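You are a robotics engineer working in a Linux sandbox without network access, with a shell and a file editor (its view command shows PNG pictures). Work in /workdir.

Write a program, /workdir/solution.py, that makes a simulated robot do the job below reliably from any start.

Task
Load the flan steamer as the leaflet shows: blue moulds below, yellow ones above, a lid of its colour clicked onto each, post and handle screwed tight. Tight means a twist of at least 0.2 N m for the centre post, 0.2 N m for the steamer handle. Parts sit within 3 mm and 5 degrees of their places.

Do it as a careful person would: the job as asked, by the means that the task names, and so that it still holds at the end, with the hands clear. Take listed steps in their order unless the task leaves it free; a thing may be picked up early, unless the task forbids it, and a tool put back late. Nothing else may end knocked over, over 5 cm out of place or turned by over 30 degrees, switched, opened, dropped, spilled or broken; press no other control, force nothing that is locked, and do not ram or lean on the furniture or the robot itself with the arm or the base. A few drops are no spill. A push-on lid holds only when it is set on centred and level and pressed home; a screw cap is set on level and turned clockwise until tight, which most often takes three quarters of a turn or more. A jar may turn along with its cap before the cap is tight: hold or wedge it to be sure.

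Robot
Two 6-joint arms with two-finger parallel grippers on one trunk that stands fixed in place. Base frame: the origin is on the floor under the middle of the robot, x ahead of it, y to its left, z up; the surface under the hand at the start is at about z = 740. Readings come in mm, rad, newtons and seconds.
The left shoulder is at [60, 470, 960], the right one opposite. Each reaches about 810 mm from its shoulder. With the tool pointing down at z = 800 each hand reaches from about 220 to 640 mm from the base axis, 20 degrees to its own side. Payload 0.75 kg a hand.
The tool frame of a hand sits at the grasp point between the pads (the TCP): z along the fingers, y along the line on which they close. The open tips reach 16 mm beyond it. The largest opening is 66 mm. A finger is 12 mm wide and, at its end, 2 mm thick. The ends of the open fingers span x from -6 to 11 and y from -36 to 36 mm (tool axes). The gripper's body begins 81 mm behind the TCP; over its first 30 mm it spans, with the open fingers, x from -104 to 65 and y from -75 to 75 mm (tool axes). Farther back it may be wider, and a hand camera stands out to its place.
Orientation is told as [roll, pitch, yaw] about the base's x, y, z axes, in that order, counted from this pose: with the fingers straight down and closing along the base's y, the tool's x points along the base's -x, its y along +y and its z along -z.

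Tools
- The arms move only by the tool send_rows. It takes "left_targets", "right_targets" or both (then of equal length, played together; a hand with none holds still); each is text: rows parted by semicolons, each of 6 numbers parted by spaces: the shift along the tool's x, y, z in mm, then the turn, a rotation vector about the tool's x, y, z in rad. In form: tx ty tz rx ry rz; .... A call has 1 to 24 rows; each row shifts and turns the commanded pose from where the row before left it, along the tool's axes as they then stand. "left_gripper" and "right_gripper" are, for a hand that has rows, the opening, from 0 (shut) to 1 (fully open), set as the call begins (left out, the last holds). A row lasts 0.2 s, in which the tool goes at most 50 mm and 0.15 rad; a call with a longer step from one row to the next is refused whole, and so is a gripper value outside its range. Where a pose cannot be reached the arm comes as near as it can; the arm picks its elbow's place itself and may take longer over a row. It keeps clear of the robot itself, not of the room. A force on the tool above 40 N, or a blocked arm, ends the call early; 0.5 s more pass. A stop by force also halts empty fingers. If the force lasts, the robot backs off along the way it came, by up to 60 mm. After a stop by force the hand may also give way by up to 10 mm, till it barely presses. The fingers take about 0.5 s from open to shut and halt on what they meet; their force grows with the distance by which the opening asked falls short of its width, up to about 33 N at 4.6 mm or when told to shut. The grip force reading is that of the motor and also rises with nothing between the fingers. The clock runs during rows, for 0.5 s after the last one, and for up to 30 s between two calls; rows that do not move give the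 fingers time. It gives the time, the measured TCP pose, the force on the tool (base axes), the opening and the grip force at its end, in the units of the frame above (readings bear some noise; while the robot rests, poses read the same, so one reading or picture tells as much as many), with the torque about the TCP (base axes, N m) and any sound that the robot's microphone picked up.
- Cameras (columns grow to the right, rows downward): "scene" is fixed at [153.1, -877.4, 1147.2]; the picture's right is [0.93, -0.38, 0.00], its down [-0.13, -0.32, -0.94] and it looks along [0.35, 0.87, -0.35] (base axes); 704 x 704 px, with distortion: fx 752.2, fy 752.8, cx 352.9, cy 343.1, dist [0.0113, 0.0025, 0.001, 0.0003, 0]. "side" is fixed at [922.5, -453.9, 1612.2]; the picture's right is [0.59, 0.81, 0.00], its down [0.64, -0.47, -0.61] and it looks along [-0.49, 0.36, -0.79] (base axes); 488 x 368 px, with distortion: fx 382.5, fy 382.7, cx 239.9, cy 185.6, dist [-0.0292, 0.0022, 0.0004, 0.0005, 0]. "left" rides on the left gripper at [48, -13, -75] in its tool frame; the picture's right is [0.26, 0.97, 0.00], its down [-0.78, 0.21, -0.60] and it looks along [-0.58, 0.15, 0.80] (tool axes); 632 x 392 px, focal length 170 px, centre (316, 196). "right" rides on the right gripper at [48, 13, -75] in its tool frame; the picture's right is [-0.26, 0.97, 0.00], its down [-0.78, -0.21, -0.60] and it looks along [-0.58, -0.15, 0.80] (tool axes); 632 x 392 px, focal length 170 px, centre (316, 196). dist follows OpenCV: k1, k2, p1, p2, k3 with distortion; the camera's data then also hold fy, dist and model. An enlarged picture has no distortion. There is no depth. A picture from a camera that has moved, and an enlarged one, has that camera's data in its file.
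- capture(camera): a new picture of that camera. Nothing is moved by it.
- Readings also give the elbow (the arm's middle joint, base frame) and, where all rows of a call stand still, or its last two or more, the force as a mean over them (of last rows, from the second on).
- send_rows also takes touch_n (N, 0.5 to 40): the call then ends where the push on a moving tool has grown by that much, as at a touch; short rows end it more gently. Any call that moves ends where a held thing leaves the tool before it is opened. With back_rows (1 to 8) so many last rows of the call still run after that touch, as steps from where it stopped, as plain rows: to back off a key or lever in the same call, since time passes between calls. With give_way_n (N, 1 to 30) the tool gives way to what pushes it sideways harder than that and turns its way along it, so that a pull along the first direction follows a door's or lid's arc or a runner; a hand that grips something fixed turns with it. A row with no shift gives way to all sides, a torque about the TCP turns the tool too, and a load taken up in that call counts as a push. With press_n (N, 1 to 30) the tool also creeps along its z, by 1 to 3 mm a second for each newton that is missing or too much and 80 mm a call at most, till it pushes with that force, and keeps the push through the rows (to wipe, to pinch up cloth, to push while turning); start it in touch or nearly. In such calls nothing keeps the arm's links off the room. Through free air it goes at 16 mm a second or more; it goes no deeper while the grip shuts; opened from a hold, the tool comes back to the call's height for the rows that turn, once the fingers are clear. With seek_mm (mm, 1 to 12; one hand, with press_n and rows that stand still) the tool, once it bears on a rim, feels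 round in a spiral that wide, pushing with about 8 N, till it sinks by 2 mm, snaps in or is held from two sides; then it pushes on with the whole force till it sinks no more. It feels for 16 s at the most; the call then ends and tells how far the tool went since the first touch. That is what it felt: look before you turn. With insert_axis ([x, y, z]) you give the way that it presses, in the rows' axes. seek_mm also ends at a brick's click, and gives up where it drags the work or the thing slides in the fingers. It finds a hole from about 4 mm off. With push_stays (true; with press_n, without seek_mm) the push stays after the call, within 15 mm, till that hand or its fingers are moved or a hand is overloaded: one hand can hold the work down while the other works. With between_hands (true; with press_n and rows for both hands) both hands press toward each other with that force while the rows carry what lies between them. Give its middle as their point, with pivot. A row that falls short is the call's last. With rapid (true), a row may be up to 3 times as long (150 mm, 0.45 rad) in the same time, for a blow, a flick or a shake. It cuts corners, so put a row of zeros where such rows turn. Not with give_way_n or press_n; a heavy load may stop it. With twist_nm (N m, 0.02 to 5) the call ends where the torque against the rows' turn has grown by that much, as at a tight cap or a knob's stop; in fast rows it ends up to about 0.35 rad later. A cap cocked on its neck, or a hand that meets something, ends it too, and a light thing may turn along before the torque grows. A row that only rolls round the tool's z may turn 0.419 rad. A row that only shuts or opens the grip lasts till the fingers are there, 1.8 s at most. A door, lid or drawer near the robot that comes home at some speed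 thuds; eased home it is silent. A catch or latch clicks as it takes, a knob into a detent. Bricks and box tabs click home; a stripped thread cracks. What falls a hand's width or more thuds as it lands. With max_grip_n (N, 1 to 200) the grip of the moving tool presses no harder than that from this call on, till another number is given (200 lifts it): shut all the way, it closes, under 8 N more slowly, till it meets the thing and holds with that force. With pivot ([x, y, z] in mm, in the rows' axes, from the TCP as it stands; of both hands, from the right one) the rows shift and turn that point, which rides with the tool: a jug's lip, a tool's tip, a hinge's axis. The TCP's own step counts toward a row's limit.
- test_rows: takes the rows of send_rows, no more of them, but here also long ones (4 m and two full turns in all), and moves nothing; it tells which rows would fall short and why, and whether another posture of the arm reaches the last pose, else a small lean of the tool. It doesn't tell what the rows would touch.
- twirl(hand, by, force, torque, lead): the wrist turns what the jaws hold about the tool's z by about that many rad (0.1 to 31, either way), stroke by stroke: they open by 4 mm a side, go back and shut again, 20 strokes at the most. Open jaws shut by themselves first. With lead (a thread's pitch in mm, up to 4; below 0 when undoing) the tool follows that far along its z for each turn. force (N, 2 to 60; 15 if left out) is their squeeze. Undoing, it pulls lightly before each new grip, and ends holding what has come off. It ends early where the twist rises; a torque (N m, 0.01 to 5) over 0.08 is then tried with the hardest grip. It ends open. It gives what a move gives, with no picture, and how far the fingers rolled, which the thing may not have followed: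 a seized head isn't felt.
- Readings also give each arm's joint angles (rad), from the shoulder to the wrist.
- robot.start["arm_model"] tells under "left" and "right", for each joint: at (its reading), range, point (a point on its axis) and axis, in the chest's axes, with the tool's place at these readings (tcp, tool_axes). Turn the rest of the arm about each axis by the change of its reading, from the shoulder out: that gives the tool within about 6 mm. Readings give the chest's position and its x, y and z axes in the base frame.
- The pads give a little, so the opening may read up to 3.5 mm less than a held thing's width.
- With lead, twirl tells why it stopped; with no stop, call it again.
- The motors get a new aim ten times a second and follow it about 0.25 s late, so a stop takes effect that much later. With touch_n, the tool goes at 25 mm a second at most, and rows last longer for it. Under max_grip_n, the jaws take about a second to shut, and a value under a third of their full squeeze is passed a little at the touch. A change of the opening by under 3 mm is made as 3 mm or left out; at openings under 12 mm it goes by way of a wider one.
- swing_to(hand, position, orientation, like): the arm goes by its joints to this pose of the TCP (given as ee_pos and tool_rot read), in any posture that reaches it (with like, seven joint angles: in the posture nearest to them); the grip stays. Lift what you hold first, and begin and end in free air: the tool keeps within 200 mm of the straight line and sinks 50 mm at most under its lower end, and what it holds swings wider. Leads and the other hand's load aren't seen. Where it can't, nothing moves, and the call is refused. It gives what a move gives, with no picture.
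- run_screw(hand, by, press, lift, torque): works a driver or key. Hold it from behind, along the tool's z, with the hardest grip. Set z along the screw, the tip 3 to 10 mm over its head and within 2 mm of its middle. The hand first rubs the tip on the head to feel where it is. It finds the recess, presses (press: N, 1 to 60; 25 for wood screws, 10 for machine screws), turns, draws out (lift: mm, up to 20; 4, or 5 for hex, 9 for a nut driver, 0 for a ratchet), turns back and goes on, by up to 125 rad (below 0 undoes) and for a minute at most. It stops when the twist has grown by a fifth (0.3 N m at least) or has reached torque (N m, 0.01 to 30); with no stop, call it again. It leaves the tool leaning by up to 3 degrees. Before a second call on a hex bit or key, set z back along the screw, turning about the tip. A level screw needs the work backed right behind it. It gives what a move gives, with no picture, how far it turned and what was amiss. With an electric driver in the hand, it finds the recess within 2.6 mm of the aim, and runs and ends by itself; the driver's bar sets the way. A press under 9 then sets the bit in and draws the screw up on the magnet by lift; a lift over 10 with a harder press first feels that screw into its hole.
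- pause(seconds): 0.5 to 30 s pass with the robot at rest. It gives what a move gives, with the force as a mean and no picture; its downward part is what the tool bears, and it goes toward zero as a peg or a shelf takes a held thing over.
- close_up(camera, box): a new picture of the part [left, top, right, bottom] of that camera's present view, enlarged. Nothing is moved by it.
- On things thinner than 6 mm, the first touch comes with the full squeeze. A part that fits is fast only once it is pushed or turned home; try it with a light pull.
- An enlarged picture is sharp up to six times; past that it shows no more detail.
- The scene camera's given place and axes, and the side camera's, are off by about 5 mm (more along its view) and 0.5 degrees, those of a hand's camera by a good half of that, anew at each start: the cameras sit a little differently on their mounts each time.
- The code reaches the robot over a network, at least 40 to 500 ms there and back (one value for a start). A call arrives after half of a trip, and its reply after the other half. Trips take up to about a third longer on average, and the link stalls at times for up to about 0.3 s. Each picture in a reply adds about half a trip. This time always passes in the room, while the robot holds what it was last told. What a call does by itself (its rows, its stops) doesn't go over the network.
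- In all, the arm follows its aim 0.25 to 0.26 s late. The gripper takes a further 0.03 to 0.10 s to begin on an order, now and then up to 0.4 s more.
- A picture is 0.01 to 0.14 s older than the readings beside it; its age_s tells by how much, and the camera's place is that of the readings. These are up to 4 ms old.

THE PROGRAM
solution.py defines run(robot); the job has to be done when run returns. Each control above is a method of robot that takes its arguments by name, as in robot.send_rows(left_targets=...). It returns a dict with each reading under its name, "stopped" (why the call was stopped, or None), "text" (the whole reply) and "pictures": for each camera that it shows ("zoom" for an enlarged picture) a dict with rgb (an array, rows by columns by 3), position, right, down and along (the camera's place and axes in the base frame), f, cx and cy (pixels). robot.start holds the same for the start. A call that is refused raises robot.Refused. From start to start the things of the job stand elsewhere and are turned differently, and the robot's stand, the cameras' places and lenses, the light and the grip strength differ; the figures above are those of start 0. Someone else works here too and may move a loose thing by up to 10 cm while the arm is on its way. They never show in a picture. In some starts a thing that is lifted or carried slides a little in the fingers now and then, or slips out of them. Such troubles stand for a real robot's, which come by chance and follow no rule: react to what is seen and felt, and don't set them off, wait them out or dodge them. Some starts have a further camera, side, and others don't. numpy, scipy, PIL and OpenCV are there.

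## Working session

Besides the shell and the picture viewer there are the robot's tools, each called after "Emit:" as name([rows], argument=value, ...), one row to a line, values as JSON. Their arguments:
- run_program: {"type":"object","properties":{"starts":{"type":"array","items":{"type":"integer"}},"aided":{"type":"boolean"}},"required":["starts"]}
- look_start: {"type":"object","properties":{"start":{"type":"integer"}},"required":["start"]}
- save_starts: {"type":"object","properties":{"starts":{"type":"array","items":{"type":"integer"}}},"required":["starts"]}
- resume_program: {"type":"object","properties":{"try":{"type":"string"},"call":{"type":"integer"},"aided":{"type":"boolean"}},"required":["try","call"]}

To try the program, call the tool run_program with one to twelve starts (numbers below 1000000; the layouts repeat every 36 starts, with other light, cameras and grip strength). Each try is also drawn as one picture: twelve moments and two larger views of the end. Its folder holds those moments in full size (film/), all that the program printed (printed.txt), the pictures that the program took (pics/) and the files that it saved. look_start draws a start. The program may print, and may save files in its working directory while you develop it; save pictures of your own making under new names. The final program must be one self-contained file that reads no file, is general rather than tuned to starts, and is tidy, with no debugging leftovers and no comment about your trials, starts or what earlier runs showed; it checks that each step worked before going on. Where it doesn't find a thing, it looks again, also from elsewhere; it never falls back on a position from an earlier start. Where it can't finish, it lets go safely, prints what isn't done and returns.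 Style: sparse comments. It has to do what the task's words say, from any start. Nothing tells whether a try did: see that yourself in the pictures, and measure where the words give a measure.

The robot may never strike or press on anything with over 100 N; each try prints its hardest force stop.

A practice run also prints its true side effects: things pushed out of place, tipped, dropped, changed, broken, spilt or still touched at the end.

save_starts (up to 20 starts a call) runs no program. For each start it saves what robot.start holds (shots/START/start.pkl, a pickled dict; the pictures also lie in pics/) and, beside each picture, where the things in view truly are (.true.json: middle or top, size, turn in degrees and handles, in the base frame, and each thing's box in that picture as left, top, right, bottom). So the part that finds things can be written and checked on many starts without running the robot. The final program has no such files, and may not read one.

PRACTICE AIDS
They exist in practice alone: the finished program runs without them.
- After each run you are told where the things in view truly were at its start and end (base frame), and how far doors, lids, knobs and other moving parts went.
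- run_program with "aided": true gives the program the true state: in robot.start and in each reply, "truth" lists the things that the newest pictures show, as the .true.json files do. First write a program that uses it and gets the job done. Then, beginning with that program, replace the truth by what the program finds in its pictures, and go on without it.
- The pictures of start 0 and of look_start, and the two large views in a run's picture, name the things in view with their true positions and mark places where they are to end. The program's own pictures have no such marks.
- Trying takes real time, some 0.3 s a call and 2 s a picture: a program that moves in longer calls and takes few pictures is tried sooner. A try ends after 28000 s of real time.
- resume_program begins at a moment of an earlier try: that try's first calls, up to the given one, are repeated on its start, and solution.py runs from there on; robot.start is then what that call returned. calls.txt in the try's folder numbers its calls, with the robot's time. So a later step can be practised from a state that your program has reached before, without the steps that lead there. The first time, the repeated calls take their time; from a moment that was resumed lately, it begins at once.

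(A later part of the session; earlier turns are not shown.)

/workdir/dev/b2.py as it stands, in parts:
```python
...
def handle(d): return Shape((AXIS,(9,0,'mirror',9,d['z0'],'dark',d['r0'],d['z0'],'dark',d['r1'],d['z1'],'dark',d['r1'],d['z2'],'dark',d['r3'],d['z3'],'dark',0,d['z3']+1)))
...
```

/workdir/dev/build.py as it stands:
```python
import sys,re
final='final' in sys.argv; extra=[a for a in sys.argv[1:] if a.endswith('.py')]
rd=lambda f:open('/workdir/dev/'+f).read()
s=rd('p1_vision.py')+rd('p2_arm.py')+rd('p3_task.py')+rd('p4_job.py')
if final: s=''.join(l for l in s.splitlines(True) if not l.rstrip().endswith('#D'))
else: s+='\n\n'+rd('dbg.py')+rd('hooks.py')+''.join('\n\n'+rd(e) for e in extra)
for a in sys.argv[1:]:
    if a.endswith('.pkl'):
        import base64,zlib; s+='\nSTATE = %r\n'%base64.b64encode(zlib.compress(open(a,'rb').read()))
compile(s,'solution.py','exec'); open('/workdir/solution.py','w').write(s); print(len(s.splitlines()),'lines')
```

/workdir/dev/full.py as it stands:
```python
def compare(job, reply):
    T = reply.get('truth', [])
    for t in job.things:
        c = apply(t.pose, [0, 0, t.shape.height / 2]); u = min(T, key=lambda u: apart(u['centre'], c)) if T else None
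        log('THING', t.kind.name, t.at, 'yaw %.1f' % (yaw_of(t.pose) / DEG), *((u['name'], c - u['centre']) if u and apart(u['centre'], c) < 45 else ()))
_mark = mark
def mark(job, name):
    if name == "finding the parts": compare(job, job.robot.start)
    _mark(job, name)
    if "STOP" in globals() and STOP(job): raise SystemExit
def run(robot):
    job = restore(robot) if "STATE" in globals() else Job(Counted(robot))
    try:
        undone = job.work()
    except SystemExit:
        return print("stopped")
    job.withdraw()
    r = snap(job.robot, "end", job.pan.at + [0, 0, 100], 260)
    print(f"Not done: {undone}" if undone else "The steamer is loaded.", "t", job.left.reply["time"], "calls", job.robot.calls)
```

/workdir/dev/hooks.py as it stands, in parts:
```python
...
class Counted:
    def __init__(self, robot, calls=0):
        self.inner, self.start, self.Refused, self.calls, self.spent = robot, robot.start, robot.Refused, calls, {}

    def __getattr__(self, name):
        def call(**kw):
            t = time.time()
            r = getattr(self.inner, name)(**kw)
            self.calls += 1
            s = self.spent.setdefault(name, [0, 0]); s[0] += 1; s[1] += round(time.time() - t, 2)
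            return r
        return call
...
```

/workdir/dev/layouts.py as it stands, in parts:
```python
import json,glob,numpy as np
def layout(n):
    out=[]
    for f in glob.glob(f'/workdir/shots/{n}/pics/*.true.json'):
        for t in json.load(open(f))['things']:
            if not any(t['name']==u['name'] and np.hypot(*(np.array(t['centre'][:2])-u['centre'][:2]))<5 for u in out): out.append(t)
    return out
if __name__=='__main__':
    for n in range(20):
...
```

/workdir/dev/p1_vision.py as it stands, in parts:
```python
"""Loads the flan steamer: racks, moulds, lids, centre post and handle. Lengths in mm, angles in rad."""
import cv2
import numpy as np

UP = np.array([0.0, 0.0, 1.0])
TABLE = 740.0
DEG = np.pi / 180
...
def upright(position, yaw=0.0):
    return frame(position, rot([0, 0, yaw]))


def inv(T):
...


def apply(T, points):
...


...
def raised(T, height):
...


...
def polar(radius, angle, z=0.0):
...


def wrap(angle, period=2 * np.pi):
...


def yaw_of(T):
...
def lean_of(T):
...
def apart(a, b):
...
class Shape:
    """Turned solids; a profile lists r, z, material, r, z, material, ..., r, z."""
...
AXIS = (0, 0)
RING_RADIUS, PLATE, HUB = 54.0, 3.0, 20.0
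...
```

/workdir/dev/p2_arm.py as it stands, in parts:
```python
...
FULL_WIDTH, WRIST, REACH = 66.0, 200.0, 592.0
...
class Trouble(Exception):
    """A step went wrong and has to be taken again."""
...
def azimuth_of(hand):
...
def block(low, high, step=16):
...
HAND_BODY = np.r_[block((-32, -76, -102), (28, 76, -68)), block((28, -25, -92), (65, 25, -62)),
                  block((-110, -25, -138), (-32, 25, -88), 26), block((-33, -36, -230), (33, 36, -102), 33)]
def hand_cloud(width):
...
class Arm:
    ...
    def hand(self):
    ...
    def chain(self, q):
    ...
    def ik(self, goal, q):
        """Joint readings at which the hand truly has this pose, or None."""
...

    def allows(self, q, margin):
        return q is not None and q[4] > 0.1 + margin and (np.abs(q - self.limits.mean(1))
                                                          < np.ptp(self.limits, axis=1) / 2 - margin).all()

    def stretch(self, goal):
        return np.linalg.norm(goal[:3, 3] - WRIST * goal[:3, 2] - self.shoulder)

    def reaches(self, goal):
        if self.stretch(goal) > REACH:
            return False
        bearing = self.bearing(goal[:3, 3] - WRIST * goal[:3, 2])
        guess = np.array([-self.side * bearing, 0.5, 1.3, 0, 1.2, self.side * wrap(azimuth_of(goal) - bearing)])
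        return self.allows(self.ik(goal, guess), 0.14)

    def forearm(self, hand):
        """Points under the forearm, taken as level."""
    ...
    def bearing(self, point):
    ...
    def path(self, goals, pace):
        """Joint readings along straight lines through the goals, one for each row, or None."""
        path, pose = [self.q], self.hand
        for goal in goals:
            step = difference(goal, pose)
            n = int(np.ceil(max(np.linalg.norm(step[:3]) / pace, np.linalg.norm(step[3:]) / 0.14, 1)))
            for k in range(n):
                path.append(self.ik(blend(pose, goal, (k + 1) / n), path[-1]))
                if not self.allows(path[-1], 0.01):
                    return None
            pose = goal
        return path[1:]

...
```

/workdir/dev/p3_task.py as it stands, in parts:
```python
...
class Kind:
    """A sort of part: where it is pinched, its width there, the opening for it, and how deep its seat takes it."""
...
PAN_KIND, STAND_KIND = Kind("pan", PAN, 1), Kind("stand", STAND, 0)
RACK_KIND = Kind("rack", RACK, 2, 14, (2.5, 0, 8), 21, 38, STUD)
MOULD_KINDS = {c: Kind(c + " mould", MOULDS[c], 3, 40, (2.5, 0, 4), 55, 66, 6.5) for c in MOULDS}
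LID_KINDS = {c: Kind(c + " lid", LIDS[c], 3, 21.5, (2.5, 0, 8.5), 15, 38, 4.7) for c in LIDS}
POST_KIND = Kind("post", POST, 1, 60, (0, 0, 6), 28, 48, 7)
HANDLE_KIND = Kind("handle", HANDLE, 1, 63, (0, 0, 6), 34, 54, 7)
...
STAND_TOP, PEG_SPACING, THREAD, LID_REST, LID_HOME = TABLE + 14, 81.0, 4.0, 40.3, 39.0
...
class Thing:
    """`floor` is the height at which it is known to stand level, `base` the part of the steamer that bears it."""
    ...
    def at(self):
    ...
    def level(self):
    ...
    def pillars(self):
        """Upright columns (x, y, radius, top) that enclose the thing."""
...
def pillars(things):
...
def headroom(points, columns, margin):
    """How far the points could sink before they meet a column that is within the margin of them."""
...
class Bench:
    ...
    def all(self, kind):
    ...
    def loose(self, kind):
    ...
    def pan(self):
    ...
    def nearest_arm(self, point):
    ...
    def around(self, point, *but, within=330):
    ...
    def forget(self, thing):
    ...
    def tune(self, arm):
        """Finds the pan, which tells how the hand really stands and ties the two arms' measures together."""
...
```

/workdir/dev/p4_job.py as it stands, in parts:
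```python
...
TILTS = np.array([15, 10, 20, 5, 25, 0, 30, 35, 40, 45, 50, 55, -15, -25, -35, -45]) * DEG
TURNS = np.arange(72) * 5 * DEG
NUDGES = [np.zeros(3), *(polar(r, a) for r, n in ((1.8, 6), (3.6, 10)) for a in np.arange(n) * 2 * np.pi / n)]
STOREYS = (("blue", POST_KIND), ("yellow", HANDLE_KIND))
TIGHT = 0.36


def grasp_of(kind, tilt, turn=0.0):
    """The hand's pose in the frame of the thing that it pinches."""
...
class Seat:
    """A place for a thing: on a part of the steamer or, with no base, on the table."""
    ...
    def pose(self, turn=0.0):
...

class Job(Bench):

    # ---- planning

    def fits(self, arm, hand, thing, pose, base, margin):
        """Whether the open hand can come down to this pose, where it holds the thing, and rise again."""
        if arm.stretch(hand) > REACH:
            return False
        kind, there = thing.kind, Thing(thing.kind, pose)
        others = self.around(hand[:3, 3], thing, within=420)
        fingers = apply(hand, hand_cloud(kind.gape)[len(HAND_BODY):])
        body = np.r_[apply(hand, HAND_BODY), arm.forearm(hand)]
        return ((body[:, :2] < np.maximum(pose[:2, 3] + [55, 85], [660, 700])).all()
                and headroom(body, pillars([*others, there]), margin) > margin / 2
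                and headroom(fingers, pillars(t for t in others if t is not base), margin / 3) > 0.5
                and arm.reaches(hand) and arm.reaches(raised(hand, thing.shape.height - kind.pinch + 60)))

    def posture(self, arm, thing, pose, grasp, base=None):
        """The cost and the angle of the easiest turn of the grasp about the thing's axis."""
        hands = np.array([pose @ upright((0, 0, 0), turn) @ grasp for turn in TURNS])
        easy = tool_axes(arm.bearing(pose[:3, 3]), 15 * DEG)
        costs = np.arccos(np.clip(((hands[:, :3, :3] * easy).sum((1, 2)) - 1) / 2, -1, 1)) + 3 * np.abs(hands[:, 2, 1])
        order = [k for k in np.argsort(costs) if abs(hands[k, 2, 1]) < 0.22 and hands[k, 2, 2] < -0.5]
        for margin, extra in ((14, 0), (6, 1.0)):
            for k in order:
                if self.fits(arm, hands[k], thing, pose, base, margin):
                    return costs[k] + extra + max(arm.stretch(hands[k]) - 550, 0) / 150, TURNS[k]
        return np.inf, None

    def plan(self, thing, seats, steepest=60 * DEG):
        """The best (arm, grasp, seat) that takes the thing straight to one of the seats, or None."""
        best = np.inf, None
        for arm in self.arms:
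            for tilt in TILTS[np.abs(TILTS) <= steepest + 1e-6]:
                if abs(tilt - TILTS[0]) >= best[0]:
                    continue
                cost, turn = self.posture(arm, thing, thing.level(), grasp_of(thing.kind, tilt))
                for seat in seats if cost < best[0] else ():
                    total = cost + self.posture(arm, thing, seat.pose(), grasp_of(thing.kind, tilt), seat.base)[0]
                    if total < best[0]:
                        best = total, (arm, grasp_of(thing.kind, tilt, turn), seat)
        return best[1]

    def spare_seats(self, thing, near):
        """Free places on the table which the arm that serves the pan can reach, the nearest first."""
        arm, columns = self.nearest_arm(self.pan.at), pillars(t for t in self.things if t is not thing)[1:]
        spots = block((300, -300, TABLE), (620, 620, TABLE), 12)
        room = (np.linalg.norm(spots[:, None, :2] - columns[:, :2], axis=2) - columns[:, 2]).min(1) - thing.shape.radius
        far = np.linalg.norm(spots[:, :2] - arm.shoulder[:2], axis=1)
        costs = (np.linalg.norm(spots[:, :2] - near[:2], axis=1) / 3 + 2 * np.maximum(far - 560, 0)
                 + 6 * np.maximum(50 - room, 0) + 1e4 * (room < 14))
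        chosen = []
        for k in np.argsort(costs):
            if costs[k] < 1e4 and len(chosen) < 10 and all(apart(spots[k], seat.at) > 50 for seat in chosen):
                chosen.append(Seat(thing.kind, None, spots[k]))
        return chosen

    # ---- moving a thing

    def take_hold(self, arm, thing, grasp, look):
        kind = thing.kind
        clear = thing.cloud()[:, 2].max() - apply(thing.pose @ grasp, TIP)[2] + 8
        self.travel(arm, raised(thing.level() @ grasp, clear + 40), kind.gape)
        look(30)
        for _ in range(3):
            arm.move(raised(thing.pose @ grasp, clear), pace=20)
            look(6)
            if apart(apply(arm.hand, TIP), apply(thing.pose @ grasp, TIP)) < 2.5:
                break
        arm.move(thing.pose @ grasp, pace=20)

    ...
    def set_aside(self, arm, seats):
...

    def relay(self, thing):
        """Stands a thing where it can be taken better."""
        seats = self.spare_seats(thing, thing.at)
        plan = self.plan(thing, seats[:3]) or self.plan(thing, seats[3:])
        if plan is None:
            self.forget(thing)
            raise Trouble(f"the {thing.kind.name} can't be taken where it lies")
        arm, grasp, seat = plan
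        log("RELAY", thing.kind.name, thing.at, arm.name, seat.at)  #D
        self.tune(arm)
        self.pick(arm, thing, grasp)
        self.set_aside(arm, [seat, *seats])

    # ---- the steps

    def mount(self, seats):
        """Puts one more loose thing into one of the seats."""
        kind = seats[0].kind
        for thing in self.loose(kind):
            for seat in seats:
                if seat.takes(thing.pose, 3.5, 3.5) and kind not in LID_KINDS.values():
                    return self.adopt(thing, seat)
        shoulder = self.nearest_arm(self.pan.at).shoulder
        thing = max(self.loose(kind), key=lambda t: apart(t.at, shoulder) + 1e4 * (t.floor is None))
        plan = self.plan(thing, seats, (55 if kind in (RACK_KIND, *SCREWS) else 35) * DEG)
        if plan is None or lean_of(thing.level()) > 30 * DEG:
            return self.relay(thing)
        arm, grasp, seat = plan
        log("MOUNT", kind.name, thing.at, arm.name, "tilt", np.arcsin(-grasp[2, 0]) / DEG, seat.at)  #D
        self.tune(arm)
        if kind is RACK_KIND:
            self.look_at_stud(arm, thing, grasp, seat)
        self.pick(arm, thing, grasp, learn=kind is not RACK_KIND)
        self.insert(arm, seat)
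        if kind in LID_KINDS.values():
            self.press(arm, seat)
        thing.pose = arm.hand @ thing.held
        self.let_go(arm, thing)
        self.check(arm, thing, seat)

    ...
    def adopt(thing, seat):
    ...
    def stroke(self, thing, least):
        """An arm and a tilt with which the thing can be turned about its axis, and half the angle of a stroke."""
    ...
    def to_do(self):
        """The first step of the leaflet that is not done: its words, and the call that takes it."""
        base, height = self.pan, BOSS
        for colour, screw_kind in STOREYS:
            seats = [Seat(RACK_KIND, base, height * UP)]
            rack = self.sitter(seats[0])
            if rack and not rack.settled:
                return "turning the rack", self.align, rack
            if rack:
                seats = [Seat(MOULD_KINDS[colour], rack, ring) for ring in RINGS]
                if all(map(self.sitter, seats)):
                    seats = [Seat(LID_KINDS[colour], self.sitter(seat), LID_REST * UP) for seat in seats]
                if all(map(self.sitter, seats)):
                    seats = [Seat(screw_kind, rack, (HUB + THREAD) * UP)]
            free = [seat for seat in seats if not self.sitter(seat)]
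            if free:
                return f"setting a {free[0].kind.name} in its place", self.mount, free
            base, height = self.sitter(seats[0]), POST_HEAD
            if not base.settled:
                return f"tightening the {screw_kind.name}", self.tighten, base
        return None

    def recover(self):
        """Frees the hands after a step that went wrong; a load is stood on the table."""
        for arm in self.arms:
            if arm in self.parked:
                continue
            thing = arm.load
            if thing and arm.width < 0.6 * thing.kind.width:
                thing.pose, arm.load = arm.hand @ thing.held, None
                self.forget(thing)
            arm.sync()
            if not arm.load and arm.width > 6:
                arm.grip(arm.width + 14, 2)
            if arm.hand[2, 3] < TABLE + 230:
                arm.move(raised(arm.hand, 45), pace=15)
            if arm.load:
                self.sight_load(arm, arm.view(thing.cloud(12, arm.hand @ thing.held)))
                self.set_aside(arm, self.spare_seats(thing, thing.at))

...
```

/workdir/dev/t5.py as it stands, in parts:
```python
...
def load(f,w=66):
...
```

```bash
cd /workdir/dev; cat > dry.py <<'E'
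import sys,pickle,time
for f in ('p1_vision.py','p2_arm.py','p3_task.py','p4_job.py'): exec(open(f).read())
from layouts import layout
log=record=show=mark=lambda *a,**k:None
class R: pass
def make(n):
    r=R(); r.start=pickle.load(open(f'../shots/{n}/start.pkl','rb')); job=Job(r); cnt={'flan mould':0,'flan lid':0}
    for t in layout(n):
        c=t['centre']; k={'steamer pan':PAN_KIND,'flan rack':RACK_KIND,'centre post':POST_KIND}.get(t['name'])
        if k is None:
            cnt[t['name']]+=1; k=(MOULD_KINDS if 'mould' in t['name'] else LID_KINDS)[['blue','yellow'][cnt[t['name']]%2]]
        z=STAND_TOP if k is POST_KIND else TABLE
        job.things.append(Thing(k,upright((c[0],c[1],z),(t['yaw']+90)*DEG*(k is RACK_KIND)),z))
        if k is POST_KIND:
            h=np.array([c[0],c[1],z])+polar(81,t['yaw']*DEG); job.things+=[Thing(HANDLE_KIND,upright(h),z),Thing(STAND_KIND,upright([*h[:2],TABLE],t['yaw']*DEG+np.pi))]
    job.headings={a:0 for a in job.arms}
    return job
def dry(n):
    job=make(n); out=[]; st={}
    def pick(arm,thing,grasp,learn=True):
        thing.held,arm.load=inv(grasp),thing; st['a']=arm; st['hand']=thing.level()@grasp
        out.append('%s:%s%d/%d'%(thing.kind.name.split()[-1][:1].upper(),arm.name[0],round(np.arcsin(-grasp[2,0])/DEG),wrap(azimuth_of(st['hand'])-arm.bearing(thing.at))/DEG))
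    def insert(arm,seat):
        t=arm.load; turn=job.posture(arm,t,seat.pose(),inv(t.held),seat.base)[1]; t.pose=seat.pose(turn); out[-1]+='>%d'%(wrap(azimuth_of(t.pose@inv(t.held))-arm.bearing(t.at))/DEG); arm.load=None; st['pose']=t.pose
    def aside(arm,seats):
        t=arm.load; t.pose=seats[0].pose(); t.floor=TABLE; arm.load=None; out[-1]+='>T(%d,%d)'%tuple(t.at[:2])
    def check(arm,t,seat): t.pose=st['pose']; job.adopt(t,seat)
    def align(r): a,t,h=job.stroke(r,0.5); r.pose=upright(r.at); r.settled=True; out.append('[%s%d,%.1f]'%(a.name[0],t/DEG+.5,h))
    def tighten(s):
        s.pose=upright(apply(s.base.pose,HUB*UP)); a,t,h=job.stroke(s,0); s.settled=True; out.append('[%s%d,%.1f]'%(a.name[0],t/DEG+.5,h))
    no=lambda *a,**k:None
    job.pick,job.insert,job.set_aside,job.check,job.align,job.tighten=pick,insert,aside,check,align,tighten
    job.tune=job.look_at_stud=job.press=job.let_go=no
    t0=time.time()
    try:
        while job.to_do() and len(out)<40:
            w,step,sub=job.to_do(); step(sub)
    except Trouble as e: out.append('FAIL '+str(e))
    print(n,'%.0fs'%(time.time()-t0),*out,flush=True)
if __name__=='__main__':
    for n in sys.argv[1:]: dry(int(n))
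E
(python dry.py 0 1 2 3 4 5 6 7 8 9 > /tmp/a.txt 2>&1 & python dry.py 10 11 12 13 14 15 16 17 18 19 > /tmp/b.txt 2>&1; wait); cat /tmp/a.txt /tmp/b.txt
```

```text
0 5s R:r30/6>0 [l0,2.8] M:r15/1>0 M:l25/-2>0 M:l15/0>1 L:l20/-1>0 L:l15/1>1 L:l10/0>1 P:l30/-1>0 [l0,2.8] R:l15/-1>0 [l0,2.8] M:l15/0>0 M:l10/0>1 M:l10/0>1 L:r25/0>0 L:r15/2>T(300,-37) L:r45/57>T(300,189) L:l15/0>0 L:l15/-5>1 H:r55/8>9 [l15,1.4]
1 5s R:l40/-1>17 [l0,2.8] M:r40/-2>T(300,94) M:l20/-2>0 M:l15/0>-1 M:l15/2>-1 L:l30/0>-1 L:l15/0>0 L:l10/2>-1 P:l30/2>2 [l0,2.8] R:l15/1>2 [l0,2.8] M:l10/-1>0 M:l10/0>-1 M:l10/0>-1 L:r25/-1>T(311,-25) L:r15/0>T(430,-25) L:r15/-2>T(300,82) L:l15/-1>0 L:l15/-1>-1 L:l20/18>-1 H:l30/1>2 [l0,2.8]
2 3s R:r30/0>0 [l0,2.8] M:r15/1>0 M:r35/16>0 M:l15/0>1 L:l15/1>0 L:l15/2>1 L:l5/2>1 P:l25/0>0 [l0,2.8] R:l15/-1>0 [l0,2.8] M:l15/2>0 M:l15/0>1 M:l15/13>1 FAIL the yellow lid can't be taken where it lies
3 4s R:r50/18>-7 [l0,2.8] M:r30/21>-2 M:l35/0>-11 M:l15/0>0 L:l30/-1>-1 L:l15/1>0 L:l10/1>-2 P:l30/0>1 [l0,2.8] R:l15/2>1 [l0,2.8] M:l15/2>0 M:l15/-2>-1 M:l10/0>-2 L:r30/0>-2 L:r30/0>T(300,22) L:r15/0>T(359,-72) L:l15/1>0 L:l15/1>-1 H:l35/0>1 [l0,2.8]
4 3s R:l35/2>22 [l0,2.8] M:l35/0>13 M:l15/-1>0 M:l15/0>-1 FAIL the blue lid can't be taken where it lies
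5 4s R:r30/-2>0 [l0,2.8] M:r15/2>0 M:r35/-19>0 M:l15/1>1 L:l15/0>0 L:l10/-2>1 L:l10/1>1 P:l25/-5>0 [l0,2.8] R:l15/0>0 [l0,2.8] M:l30/1>0 M:l15/-5>1 M:l15/0>1 L:r30/1>0 L:r15/0>T(300,-37) L:r45/46>T(300,189) L:l15/0>0 L:l15/-5>1 H:r50/17>0 [l15,1.4]
6 4s R:r30/0>0 [l0,2.8] M:r15/0>0 M:l30/2>1 M:l25/0>0 L:l30/34>0 L:l15/-1>1 L:l10/0>1 P:l20/0>0 [l0,2.8] R:l15/0>0 [l0,2.8] M:l15/1>0 M:l15/0>1 M:l10/0>1 L:r30/2>0 L:r15/0>T(300,-37) L:r45/-54>T(300,189) L:l15/0>0 L:l15/-5>1 H:r45/16>0 [l15,1.4]
7 6s R:r30/13>0 [l0,2.8] M:r15/0>0 M:l30/0>1 M:l15/-2>0 L:l35/0>1 L:l15/0>0 L:l25/-15>1 P:l25/2>0 [l0,2.8] R:l15/1>0 [l0,2.8] M:l15/1>0 M:l15/-1>1 M:l10/0>1 L:r30/-1>0 L:r10/1>T(300,-37) L:r45/-17>T(300,189) L:l15/0>0 L:l15/-5>1 FAIL the handle can't be taken where it lies
8 5s R:r30/14>0 [l0,2.8] M:r15/2>0 M:r35/16>0 M:l15/1>1 L:l30/1>0 L:l15/2>1 L:l10/0>1 P:l20/0>0 [l0,2.8] R:l15/-2>0 [l0,2.8] M:l15/0>0 M:l15/0>1 M:l10/0>1 L:r30/0>0 L:r15/1>T(300,-37) L:r45/34>T(300,189) L:l15/0>0 L:l15/-5>1 H:r55/21>9 [l15,1.4]
9 4s R:r25/0>0 [l20,1.0] M:r30/-2>1 M:r35/-16>1 M:l25/2>2 L:l30/0>0 L:l15/1>0 L:l30/-17>2 P:l40/1>0 [l30,1.0] R:l15/-1>0 [l30,1.0] M:l15/-1>0 M:l25/22>0 M:l30/-15>2 L:r30/-1>1 L:r35/-22>1 L:r10/0>T(300,-37) L:l30/0>2 FAIL the handle can't be taken where it lies
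10 6s R:r15/0>T(477,-72) R:l40/2>17 [l0,2.8] M:r15/1>T(406,-13) M:l15/0>0 M:l15/0>-1 M:l15/0>-1 L:l30/0>-1 L:l10/-1>0 L:l10/-8>-1 P:l30/0>2 [l0,2.8] R:l15/0>2 [l0,2.8] M:l15/1>0 M:l10/0>-1 M:l10/1>-1 L:r40/-2>T(311,-25) L:r15/0>T(300,82) L:r15/0>T(430,-25) L:l15/-1>0 L:l15/-1>-1 L:l20/18>-1 H:l30/-14>2 [l0,2.8]
11 4s R:r30/9>0 [l0,2.8] M:r10/-1>0 M:r35/19>0 M:l15/-1>1 L:l30/-1>0 L:l15/-1>1 L:l10/1>1 P:l30/0>0 [l0,2.8] R:l15/1>0 [l0,2.8] M:l25/-20>0 M:l15/1>1 M:l15/1>1 L:r25/1>0 L:r15/-1>T(300,-37) L:r45/-44>T(300,189) L:l15/0>0 L:l15/-5>1 H:r40/4>0 [l15,1.4]
12 5s R:r35/1>0 [l0,2.8] M:r15/0>0 M:r35/19>0 M:l35/2>1 L:l30/1>0 L:l15/1>1 L:l15/0>1 P:l30/-2>0 [l0,2.8] R:l20/0>0 [l0,2.8] M:l15/-2>0 M:l15/-8>1 M:l10/0>1 L:r20/-1>0 L:r30/1>T(300,-37) L:r45/19>T(300,189) L:l15/0>0 L:l15/-5>1 FAIL the handle can't be taken where it lies
13 6s R:r30/-1>0 [l0,2.8] M:r15/1>0 M:r35/19>0 M:r15/-1>T(335,-72) M:l15/-1>1 L:l40/2>T(608,548) L:l-35/170>-45 L:l30/6>1 L:l15/-2>1 P:l30/0>0 [l0,2.8] R:l15/0>0 [l0,2.8] M:l15/0>0 M:l15/1>1 M:l15/-2>1 L:r30/-2>0 L:r10/1>T(300,-37) L:r45/11>T(300,189) L:l15/0>0 L:l15/-5>1 H:l50/-29>-14 [l15,1.4]
14 5s R:r30/-5>0 [l0,2.8] M:r15/-1>0 M:r35/16>0 M:l15/0>1 L:l15/0>0 L:l15/0>1 L:l10/0>1 P:l30/0>0 [l0,2.8] R:l15/2>0 [l0,2.8] M:l15/0>0 M:l10/0>1 M:l10/-1>1 L:r20/2>0 L:r15/0>T(300,-37) L:r45/-40>T(300,189) L:l15/0>0 L:l15/-5>1 FAIL the handle can't be taken where it lies
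15 4s R:r30/6>0 [l0,2.8] M:r15/16>0 M:r35/18>0 M:l15/0>1 L:l30/0>0 L:l30/0>1 L:l15/0>1 P:l30/0>0 [l0,2.8] R:l15/0>0 [l0,2.8] M:l15/2>0 M:l15/8>1 M:l10/-1>1 L:r30/2>0 L:r15/0>T(300,-37) L:r45/13>T(300,189) L:l15/0>0 L:l15/-5>1 H:r45/17>0 [l15,1.4]
16 5s R:r30/0>0 [l0,2.8] M:r15/1>0 M:r35/-19>0 M:l15/1>1 L:l30/0>0 L:l15/0>1 L:l10/2>1 P:l25/0>0 [l0,2.8] R:l15/0>0 [l0,2.8] M:l15/0>0 M:l10/-1>1 M:l10/1>1 L:r20/0>0 L:r15/0>T(300,-37) L:r45/48>T(300,189) L:l15/0>0 L:l15/-5>1 FAIL the handle can't be taken where it lies
17 6s R:r30/0>0 [l0,2.8] M:r15/0>0 M:r35/-22>0 M:l20/0>1 L:l15/0>0 L:l15/-1>1 L:l5/-1>1 P:l20/-2>0 [l0,2.8] R:l15/1>0 [l0,2.8] M:l15/-2>0 M:l10/-2>1 M:l10/0>1 L:r30/0>0 L:r15/-2>T(300,-37) L:r45/-56>T(300,189) L:l15/0>0 L:l15/-5>1 FAIL the handle can't be taken where it lies
18 6s R:r30/14>0 [l0,2.8] M:r30/-12>0 M:r35/15>0 M:l15/-2>1 L:l30/0>0 L:l15/2>1 L:l10/0>1 P:l25/1>0 [l0,2.8] R:l15/-2>0 [l0,2.8] M:l15/0>0 M:l10/0>1 M:l10/-1>1 L:r20/0>0 L:r5/2>T(300,-37) L:r45/-24>T(300,189) L:l15/0>0 L:l15/-5>1 FAIL the handle can't be taken where it lies
19 4s R:r50/-18>-7 [l0,2.8] M:r25/24>-2 M:l20/-1>0 M:l15/-2>-1 L:l30/0>-1 L:l15/-1>0 L:l10/-1>-2 P:l25/0>1 [l0,2.8] R:l15/0>1 [l0,2.8] M:l15/0>0 M:l10/0>-1 M:l10/0>-2 L:r30/-1>-2 L:r15/0>T(323,-25) FAIL the yellow lid can't be taken where it lies
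```

```bash
cd /workdir/dev; cat > /tmp/d.py <<'E'
exec(open('dry.py').read().split("if __name__")[0])
job=make(0); L=job.left
print(L.limits.round(2), L.points.round(), sep='\n')
print(max(np.linalg.norm(L.chain(np.array([0,.5,a,0,1,0]))[2][4]-L.shoulder) for a in np.linspace(*L.limits[2],50)))
for a in (0,0.14,0.3,0.4,0.5,0.6): print(a,np.linalg.norm(L.chain(np.array([0,.5,a,0,1,0]))[2][4]-L.shoulder).round())
for n in (2,4,19,13):
    print(n,[(t['name'][5:],*t['centre'][:2]) for t in layout(n) if t['centre'][0]>640 and 'lid' in t['name'] or t['centre'][0]>690])
E
python /tmp/d.py 2>&1 || (cp /tmp/d.py d_.py; python d_.py)
```

```text
Traceback (most recent call last):
  File "/tmp/d.py", line 1, in <module>
    exec(open('dry.py').read().split("if __name__")[0])
    ~~~~^^^^^^^^^^^^^^^^^^^^^^^^^^^^^^^^^^^^^^^^^^^^^^^
  File "<string>", line 3, in <module>
ModuleNotFoundError: No module named 'layouts'
[[-3.05  3.05]
 [-1.82  1.22]
 [ 0.03  3.11]
 [-3.05  3.05]
 [-1.83  2.2 ]
 [-3.05  3.05]]
[[  60.  470.  912.]
 [  60.  470.  960.]
 [ 138.  373. 1239.]
 [ 263.  218. 1220.]
 [ 326.  141. 1211.]
 [ 324.  143. 1106.]]
605.8152016648365
0 603.0
0.14 606.0
0.3 605.0
0.4 603.0
0.5 599.0
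0.6 594.0
2 [('lid', 747.0, -294.0)]
4 [('lid', 686.0, -187.0), ('lid', 770.0, 425.0)]
19 [('lid', 697.0, 459.0)]
13 [('lid', 675.0, -391.0), ('lid', 748.0, 470.0), ('lid', 740.0, 321.0)]
```

```bash
cd /workdir/dev; cat > ed.py <<'E'
class Ed:
    def __init__(self,f): self.f=f; self.s=open(f).read()
    def sub(self,a,b):
        assert self.s.count(a)==1,(self.s.count(a),a)
        self.s=self.s.replace(a,b); return self
    def cut(self,a,b,new):
        assert self.s.count(a)==1,(self.s.count(a),a)
        i=self.s.index(a); j=self.s.index(b,i+1); self.s=self.s[:i]+new+self.s[j:]; return self
    def save(self): open(self.f,'w').write(self.s)
E
python - <<'E'
from ed import Ed
Ed('p2_arm.py').sub('''    def reaches(self, goal):
        if self.stretch(goal) > REACH:''','''    def reaches(self, goal, most=REACH):
        if self.stretch(goal) > most:''').save()
e=Ed('p4_job.py')
e.cut('        return ((body[:, :2] < np.maximum','    def posture(','''        in_room = (body @ [1, 0, -0.4] + 0.4 * TABLE < max(pose[0, 3] + 20, 650)).all()  # the leaflet leans back
        return (in_room and body[:, 1].max() < max(pose[1, 3] + 90, 700)
                and headroom(body, pillars([*others, there]), margin) > margin / 2
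                and headroom(fingers, pillars(t for t in others if t is not base), margin / 3) > 0.5
                and arm.reaches(hand) and arm.reaches(raised(hand, thing.shape.height - kind.pinch + 48), REACH + 5))

''')
e.cut('    def spare_seats(','    # ---- moving a thing','''    def handy(self, thing, pose):
        """Whether the arm that serves the pan can take the thing in this pose with ease, even past the full steamer."""
        self.things.append(Thing(FULL_KIND, self.pan.pose))
        easy = any(self.posture(self.nearest_arm(self.pan.at), thing, pose, grasp_of(thing.kind, tilt * DEG))[0] < 0.7
                   for tilt in (15, 25, 30))
        self.things.pop()
        return easy

    def spare_seats(self, thing):
        """Free and handy places on the table, the best first."""
        columns = pillars(t for t in self.things if t is not thing)[1:]
        spots = block((300, -200, TABLE), (660, 620, TABLE), 12)
        room = (np.linalg.norm(spots[:, None, :2] - columns[:, :2], axis=2) - columns[:, 2]).min(1) - thing.shape.radius
        costs, tried = np.linalg.norm(spots[:, :2] - thing.at[:2], axis=1) + 15 * np.maximum(55 - room, 0), []
        for k in np.argsort(costs):
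            if room[k] > 14 and all(apart(spots[k], spot) > 35 for spot in tried):
                tried.append(spots[k])
                if self.handy(thing, upright(spots[k])):
                    yield Seat(thing.kind, None, spots[k])

''')
e.sub('clear + 40), kind.gape)','clear + 30), kind.gape)')
e.cut('    def relay(','    # ---- the steps','''    def relay(self, thing):
        """Stands a thing where it can be taken better; tells whether there was a way to."""
        for seat in self.spare_seats(thing):
            plan = self.plan(thing, [seat])
            if plan:
                arm, grasp, _ = plan
                log("RELAY", thing.kind.name, thing.at, arm.name, seat.at)  #D
                self.tune(arm)
                self.pick(arm, thing, grasp)
                self.set_aside(arm, chain([seat], self.spare_seats(thing)))
                return True
        return False

    def bring_forward(self, handle):
        """The handle's stand may lie where the full steamer bars the way to it."""
        if not self.handy(handle, handle.level()):
            self.relay(handle)
        self.handle_ready = True

''')
e.cut('        plan = self.plan(thing, seats, (55','        arm, grasp, seat = plan','''        standing = lean_of(thing.level()) < 30 * DEG
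        plan = standing and self.plan(thing, seats, (50 if kind is RACK_KIND else 40) * DEG)
        if not plan and self.relay(thing):
            return
        plan = plan or self.plan(thing, seats)
        if not plan:
            self.forget(thing)
            raise Trouble(f"the {kind.name} can't be taken where it lies")
''')
e.sub('self.spare_seats(thing, thing.at))','self.spare_seats(thing))')
e.sub('''                return f"tightening the {screw_kind.name}", self.tighten, base
''','''                return f"tightening the {screw_kind.name}", self.tighten, base
            if not self.handle_ready and self.loose(HANDLE_KIND):
                return "bringing the handle within reach", self.bring_forward, self.loose(HANDLE_KIND)[0]
''')
e.sub('''class Job(Bench):
''','''class Job(Bench):
    handle_ready = False
''')
e.sub('''TIGHT = 0.36
''','''FULL_KIND = Kind("full steamer", Shape((AXIS, (86, 0, "steel", 86, 158, "steel", 63, 174, "steel", 0, 174))), 0)
TIGHT = 0.36
''')
e.save()
Ed('p1_vision.py').sub('import cv2\n','from itertools import chain\n\nimport cv2\n').save()
Ed('dry.py').sub('t.pose=seats[0].pose()','t.pose=next(iter(seats)).pose()').save()
E
(python dry.py 0 1 2 3 4 5 6 7 8 9 > /tmp/a.txt 2>&1 & python dry.py 10 11 12 13 14 15 16 17 18 19 > /tmp/b.txt 2>&1; wait); cat /tmp/a.txt /tmp/b.txt | sed -E 's/ [MLRP]:[lr](5|10|15|20|25|30)\/-?[0-9]>-?[0-9]\b//g; s/\[l0,2.8\]/./g'
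```

```text
0 4s . . H:l45/0>T(660,192) . L:r40/12>0 L:r40/47>-1 H:l25/0>0 .
1 4s R:l40/-1>17 . M:r40/-2>0 . . L:r40/-16>0 L:r15/0>T(432,-93) L:r15/-2>T(312,-128) H:l25/1>2 .
2 59s . M:r35/-18>0 . H:l40/0>T(648,192) . M:l15/13>1 FAIL the yellow lid can't be taken where it lies
3 4s R:r50/18>-7 . M:r30/21>-2 M:l35/0>-11 . H:l35/0>T(624,251) . L:r15/0>T(384,-93) L:r15/0>T(300,-9) H:l15/1>1 .
4 31s R:l35/2>22 . M:l35/0>13 FAIL the blue lid can't be taken where it lies
5 3s . M:r35/-19>0 . H:l35/0>T(660,180) . L:r40/14>0 L:r40/36>-1 H:l25/0>0 .
6 3s . . H:l35/1>T(660,168) . L:r40/-15>0 L:r40/-44>-1 H:l25/1>0 .
7 4s R:r30/13>0 . L:l35/0>1 . H:l30/-1>T(660,204) . L:r40/-28>0 L:r40/-12>-1 H:l20/-1>0 .
8 3s R:r30/14>0 . M:r35/-18>0 . H:l35/0>T(660,180) . L:r40/11>0 L:r40/24>-1 H:l25/0>0 .
9 27s [l20,1.0] M:r30/-21>1 L:l30/22>2 P:l40/1>0 [l25,1.0] [l25,1.0] M:l30/19>2 L:r40/-17>1 L:r40/-24>0 FAIL the handle can't be taken where it lies
10 6s R:r15/0>T(456,-57) R:l30/-1>17 . M:r40/-13>0 . H:l20/0>T(648,311) . L:r40/-2>0 L:r15/0>T(384,-104) L:r15/0>T(480,-21) H:l15/0>2 .
11 4s . M:r35/19>0 . H:r40/0>T(384,-104) . M:l15/19>0 L:r40/-11>0 L:r40/30>-1 H:l25/-9>0 .
12 3s R:r35/1>0 . M:r35/19>0 M:l35/2>1 . H:l40/-2>T(372,-104) . L:r40/16>0 L:r40/14>-1 H:l20/1>0 .
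13 3s . M:r35/19>0 M:l40/0>-33 L:l40/2>11 L:l40/0>-13 . H:l35/0>T(660,239) . L:r40/31>0 L:r40/16>-1 H:l20/0>0 .
14 3s . M:r35/-18>0 . H:l25/0>T(660,251) . L:r40/-14>0 L:r40/29>-1 H:l15/0>0 .
15 3s . M:r15/16>0 M:r35/18>0 . H:l35/0>T(588,192) . L:r40/-14>0 L:r40/-1>-1 H:l15/-2>0 .
16 3s . M:r35/-19>0 . H:l40/0>T(660,180) . L:r40/-19>0 L:r40/-36>-1 H:l25/0>0 .
17 4s . M:r35/-22>0 . H:l30/-1>T(660,204) . L:r40/-17>0 L:r40/-46>-1 H:l20/-1>0 .
18 4s R:r30/14>0 . M:r35/15>0 . H:l30/-1>T(660,215) . L:r40/57>0 L:r40/-14>-1 H:l20/-2>0 .
19 4s R:r50/-18>-7 . M:r25/24>-2 . H:l25/0>T(660,251) . L:r15/0>T(432,-93) L:r10/1>T(312,-128) H:l15/0>1 .
```

```bash
cd /workdir/dev; cat > d_.py <<'E'
exec(open('dry.py').read().split("if __name__")[0])
def why(job,arm,thing,tilts):
    for tilt in tilts:
      for az in (0,-15,15,-30,30):
        pose=thing.level(); hand=pose@grasp_of(thing.kind,tilt*DEG,arm.bearing(thing.at)+az*DEG-yaw_of(pose)); kind=thing.kind
        others=job.around(hand[:3,3],thing,within=420); fingers=apply(hand,hand_cloud(kind.gape)[len(HAND_BODY):]); body=np.r_[apply(hand,HAND_BODY),arm.forearm(hand)]
        b=arm.bearing(hand[:3,3]-WRIST*hand[:3,2]); q=arm.ik(hand,np.array([-arm.side*b,.5,1.3,0,1.2,arm.side*wrap(azimuth_of(hand)-b)]))
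        print(tilt,az,'st %.0f'%arm.stretch(hand),'room %.0f'%((body@[1,0,-.4]).max()+.4*TABLE-max(pose[0,3]+20,650)),'body %.0f fing %.0f'%(headroom(body,pillars(others),6),headroom(fingers,pillars(others),2)),arm.reaches(hand),None if q is None else q.round(2))
for n,p,a in ((2,(747,-294),1),(4,(770,425),0),(9,(658,19),0)):
    job=make(n); t=min(job.things,key=lambda t:apart(t.at,p)); print(n,t.kind.name,[(u.kind.name,*u.at[:2].round()) for u in job.around(t.at,t,within=200)]); why(job,job.arms[a],t,(35,40,50) if n!=9 else (50,55))
E
python d_.py
```

```text
2 yellow lid []
35 0 st 592 room -44 body 43 fing 12 False [ 0.25  1.21  0.62  0.    0.7  -0.  ]
35 -15 st 597 room -49 body 43 fing 12 False [ 0.3   1.25  0.53 -0.25  0.79  0.44]
35 15 st 597 room -38 body 43 fing 12 False [ 0.2   1.25  0.53  0.25  0.79 -0.44]
35 -30 st 611 room -44 body 43 fing 12 False None
35 30 st 611 room -20 body 43 fing 12 False None
40 0 st 578 room -57 body 35 fing 12 False [ 0.25  1.14  0.8   0.    0.51 -0.  ]
40 -15 st 584 room -63 body 35 fing 12 False [ 0.31  1.17  0.73 -0.37  0.6   0.56]
40 15 st 584 room -43 body 35 fing 12 False [ 0.19  1.17  0.73  0.37  0.6  -0.56]
40 -30 st 600 room -57 body 35 fing 12 False [ 0.36  1.3   0.48 -0.53  0.85  0.88]
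40 30 st 600 room -24 body 35 fing 12 False [ 0.14  1.3   0.48  0.53  0.85 -0.89]
50 0 st 555 room -75 body 19 fing 12 False [ 0.25  1.08  1.02  0.    0.17 -0.  ]
50 -15 st 562 room -89 body 19 fing 12 False [ 0.32  1.11  0.96 -0.85  0.34  1.04]
50 15 st 562 room -53 body 19 fing 12 False [ 0.18  1.11  0.96  0.85  0.34 -1.05]
50 -30 st 581 room -73 body 19 fing 12 False [ 0.39  1.2   0.77 -0.92  0.63  1.27]
50 30 st 581 room -32 body 19 fing 12 False [ 0.11  1.2   0.77  0.92  0.63 -1.27]
4 blue lid []
35 0 st 594 room -48 body 43 fing 12 False [ 0.06  1.23  0.58 -0.    0.72 -0.  ]
35 -15 st 599 room -43 body 43 fing 12 False [ 0.01  1.27  0.49  0.25  0.81 -0.43]
35 15 st 599 room -45 body 43 fing 12 False [ 0.11  1.28  0.49 -0.25  0.81  0.43]
35 -30 st 613 room -33 body 43 fing 12 False None
35 30 st 613 room -42 body 43 fing 12 False None
40 0 st 581 room -61 body 35 fing 12 False [ 0.06  1.15  0.77 -0.    0.52 -0.  ]
40 -15 st 586 room -56 body 35 fing 12 False [ 0.    1.19  0.71  0.36  0.61 -0.55]
40 15 st 586 room -58 body 35 fing 12 False [ 0.12  1.19  0.71 -0.36  0.61  0.55]
40 -30 st 602 room -38 body 35 fing 12 False [-0.05  1.32  0.42  0.52  0.87 -0.87]
40 30 st 602 room -48 body 35 fing 12 False [ 0.17  1.33  0.42 -0.52  0.87  0.86]
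50 0 st 557 room -88 body 19 fing 12 False [ 0.06  1.09  1.   -0.    0.18 -0.  ]
50 -15 st 564 room -69 body 19 fing 12 False [-0.01  1.12  0.94  0.83  0.35 -1.03]
50 15 st 564 room -80 body 19 fing 12 False [ 0.14  1.12  0.94 -0.83  0.35  1.02]
50 -30 st 583 room -47 body 19 fing 12 False [-0.07  1.21  0.74  0.9   0.64 -1.26]
50 30 st 583 room -58 body 19 fing 12 False [ 0.2   1.21  0.74 -0.9   0.64  1.25]
9 handle [('pan', np.float64(490.0), np.float64(30.0)), ('post', np.float64(666.0), np.float64(100.0)), ('stand', np.float64(659.0), np.float64(19.0))]
50 0 st 592 room -63 body 26 fing 50 False [ 0.65  1.18  0.62 -0.    0.47 -0.  ]
50 -15 st 599 room -42 body 3 fing -17 False [ 0.58  1.24  0.5   0.45  0.6  -0.6 ]
50 15 st 599 room -85 body 37 fing 50 False [ 0.71  1.24  0.5  -0.45  0.6   0.6 ]
50 -30 st 618 room -21 body -13 fing 17 False None
50 30 st 618 room -106 body 47 fing 50 False None
55 0 st 581 room -66 body 22 fing 50 False [ 0.65  1.14  0.76 -0.    0.28 -0.  ]
55 -15 st 589 room -44 body -3 fing -22 False [ 0.57  1.18  0.67  0.68  0.45 -0.82]
55 15 st 589 room -89 body 39 fing 50 False [ 0.72  1.18  0.67 -0.68  0.45  0.82]
55 -30 st 610 room -19 body -19 fing -18 False None
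55 30 st 610 room -111 body 39 fing 50 False None
```

```bash
cd /workdir/dev; python - <<'E'
from ed import Ed
Ed('p2_arm.py').cut('    def allows(','    def stretch(','''    def allows(self, q, margin):
        """Whether the joints keep this share of their margins from the limits and from a stretched wrist."""
        room = np.ptp(self.limits, axis=1) / 2 - margin * np.array([0.14, 0.025, 0.14, 0.14, 0.14, 0.14])
        return q is not None and q[4] > 0.1 + 0.12 * margin and (np.abs(q - self.limits.mean(1)) < room).all()

''').sub('self.ik(goal, guess), 0.14)','self.ik(goal, guess), 1)').sub('self.allows(path[-1], 0.01)','self.allows(path[-1], 0.1)').save()
e=Ed('p4_job.py')
e.cut('    def plan(','    def handy(','''    def plan(self, thing, seats, most):
        """The best (arm, grasp, seat) that takes the thing straight to one of the seats below this cost, or None."""
        best = most, None
        for arm in self.arms:
            for tilt in TILTS:
                if abs(tilt - TILTS[0]) >= best[0]:
                    continue
''' + e.s[e.s.index('                cost, turn = self.posture(arm, thing, thing.level()'):e.s.index('    def handy(')])
e.sub('(660, 620, TABLE)','(600, 620, TABLE)')
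e.cut('    def relay(','    def bring_forward(','''    def relay(self, thing, most):
        """Stands a thing where it can be taken better; tells whether there was a way to, below this cost."""
        for seat in self.spare_seats(thing):
            plan = self.plan(thing, [seat], most)
            if plan:
                arm, grasp, _ = plan
                log("RELAY", thing.kind.name, thing.at, arm.name, seat.at)  #D
                self.tune(arm)
                self.pick(arm, thing, grasp)
                self.set_aside(arm, chain([seat], self.spare_seats(thing)))
                return True
        return False

''')
e.sub('''        if not self.handy(handle, handle.level()):
            self.relay(handle)
''','''        if not self.handy(handle, handle.level()):
            any(self.relay(handle, most) for most in COSTS)
''')
e.cut('        standing = lean_of','        arm, grasp, seat = plan','''        for most in COSTS:
            plan = lean_of(thing.level()) < 30 * DEG and self.plan(thing, seats, most)
            if plan:
                break
            if (thing.floor is None or not self.handy(thing, thing.level())) and self.relay(thing, most):
                return
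        else:
            self.forget(thing)
            raise Trouble(f"the {kind.name} can't be taken where it lies")
''')
e.sub('TURNS = np.arange(72) * 5 * DEG\n','TURNS = np.arange(72) * 5 * DEG\nCOSTS = (1.15, 2.0, 4.0, 12.0)\n')
e.save()
E
(python dry.py 0 1 2 3 4 5 6 7 8 9 > /tmp/a.txt 2>&1 & python dry.py 10 11 12 13 14 15 16 17 18 19 > /tmp/b.txt 2>&1; wait); cat /tmp/a.txt /tmp/b.txt | sed -E 's/ [MLRP]:[lr](5|10|15|20|25|30)\/-?[0-9]>-?[0-9]\b//g; s/\[l0,2.8\]/./g'
```

```text
0 4s . . H:l40/0>T(600,192) . L:r40/12>0 L:r10/2>T(312,-164) H:l15/2>0 .
1 4s R:l30/-1>17 . M:r40/-2>0 . . L:r40/-16>0 L:r15/0>T(396,-116) L:r15/-2>T(300,-45) H:l25/1>2 .
2 5s . M:r35/16>0 . H:l35/0>T(384,-104) . L:r40/0>0 L:r40/14>0 L:r5/-1>T(300,-164) H:l25/-9>0 .
3 4s R:r40/-11>2 . . H:l35/0>T(456,-69) . L:r15/0>T(360,-128) L:r15/0>T(312,-21) H:l25/-1>1 .
4 5s R:l30/2>17 . L:l40/-1>13 . H:l30/-2>T(576,25) . L:r40/0>0 L:r15/2>T(432,-93) L:r15/-1>T(336,-164) H:l30/0>2 .
5 4s . M:l35/1>1 . H:l35/0>T(372,-104) . L:r40/14>0 L:r10/1>T(300,-164) H:l20/1>0 .
6 4s . . H:l30/1>T(600,204) . L:r40/14>0 L:r10/0>T(300,-164) H:l15/1>0 .
7 5s . . H:l30/-1>T(372,-104) . L:r10/1>T(300,-164) L:r40/-7>0 H:l20/1>0 .
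8 4s . M:l35/-1>1 . H:l30/0>T(564,204) . M:l15/-10>1 L:r40/11>0 L:r15/0>T(336,-164) H:l15/-2>0 .
9 14s [l15,1.0] M:r35/-16>1 L:l30/-17>2 P:l40/1>0 [l25,1.0] H:l55/-8>T(360,-81) [l25,1.0] M:l35/14>2 L:r35/-17>1 L:r15/0>T(300,-164) L:l35/14>2 H:l25/1>0 [l35,1.0]
10 5s R:r15/0>T(456,-93) R:l30/0>17 . M:r35/16>0 . H:l30/0>T(600,37) . L:r45/-2>0 L:r15/0>T(384,-140) L:r15/0>T(468,-57) H:l30/-1>2 .
11 5s . M:r35/19>0 . H:l40/1>T(384,-104) . M:l15/19>0 L:r40/-11>0 L:r10/0>T(300,-164) H:l25/-9>0 .
12 4s R:r35/1>0 . M:r35/-15>0 . H:l40/-2>T(384,-104) . L:r40/16>0 L:r40/9>-1 H:l25/-9>0 .
13 5s . M:r35/14>0 M:l35/0>1 L:l35/2>1 . H:l35/0>T(564,192) . L:r10/1>T(324,-164) L:r40/16>0 H:l15/-1>0 .
14 5s . M:r35/16>0 . H:l30/0>T(384,-104) . L:r40/-14>0 L:r10/0>T(300,-164) H:l25/-9>0 .
15 3s . M:r35/-16>0 . H:l35/0>T(588,192) . L:r40/-14>0 L:r40/-1>-1 H:l15/-2>0 .
16 4s . M:r35/15>0 . H:l40/0>T(372,-104) . L:r40/15>0 L:r10/-1>T(300,-164) H:l20/1>0 .
17 5s . M:r35/-17>0 L:l10/-11>1 . H:l30/-1>T(372,-104) . M:l15/14>1 L:r40/12>0 L:r10/-1>T(300,-164) H:l20/1>0 .
18 5s . M:r35/-14>0 . H:l30/-1>T(372,-104) . L:r5/2>T(300,-33) L:r40/-14>0 H:l20/1>0 .
19 4s R:r40/11>2 . . H:l35/0>T(456,-69) . L:r15/0>T(336,-164) L:r10/1>T(324,-45) H:l25/-1>1 .
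```

```bash
cd /workdir/dev; python - <<'E'
from ed import Ed
Ed('hooks.py').sub('''            self.calls += 1
''','''            self.calls += 1
            if r.get("truth") and r.get("pictures"): self.seen = r["truth"]
''').sub('''calls, {}
''','''calls, {}
        self.seen = []
''').save()
Ed('full.py').sub('''    _mark(job, name)
''','''    log("TRUTH", *["%s(%.1f %.1f %.1f y%.1f t%.1f)" % (t["name"].split()[-1], t["centre"][0], t["centre"][1], t["foot_top_z"][0], t["yaw"], t["tilt"]) for t in job.robot.seen if apart(t["centre"], job.pan.at) < 100])
    _mark(job, name)
''').save()
E
python build.py full.py
```

```text
1747 lines
```

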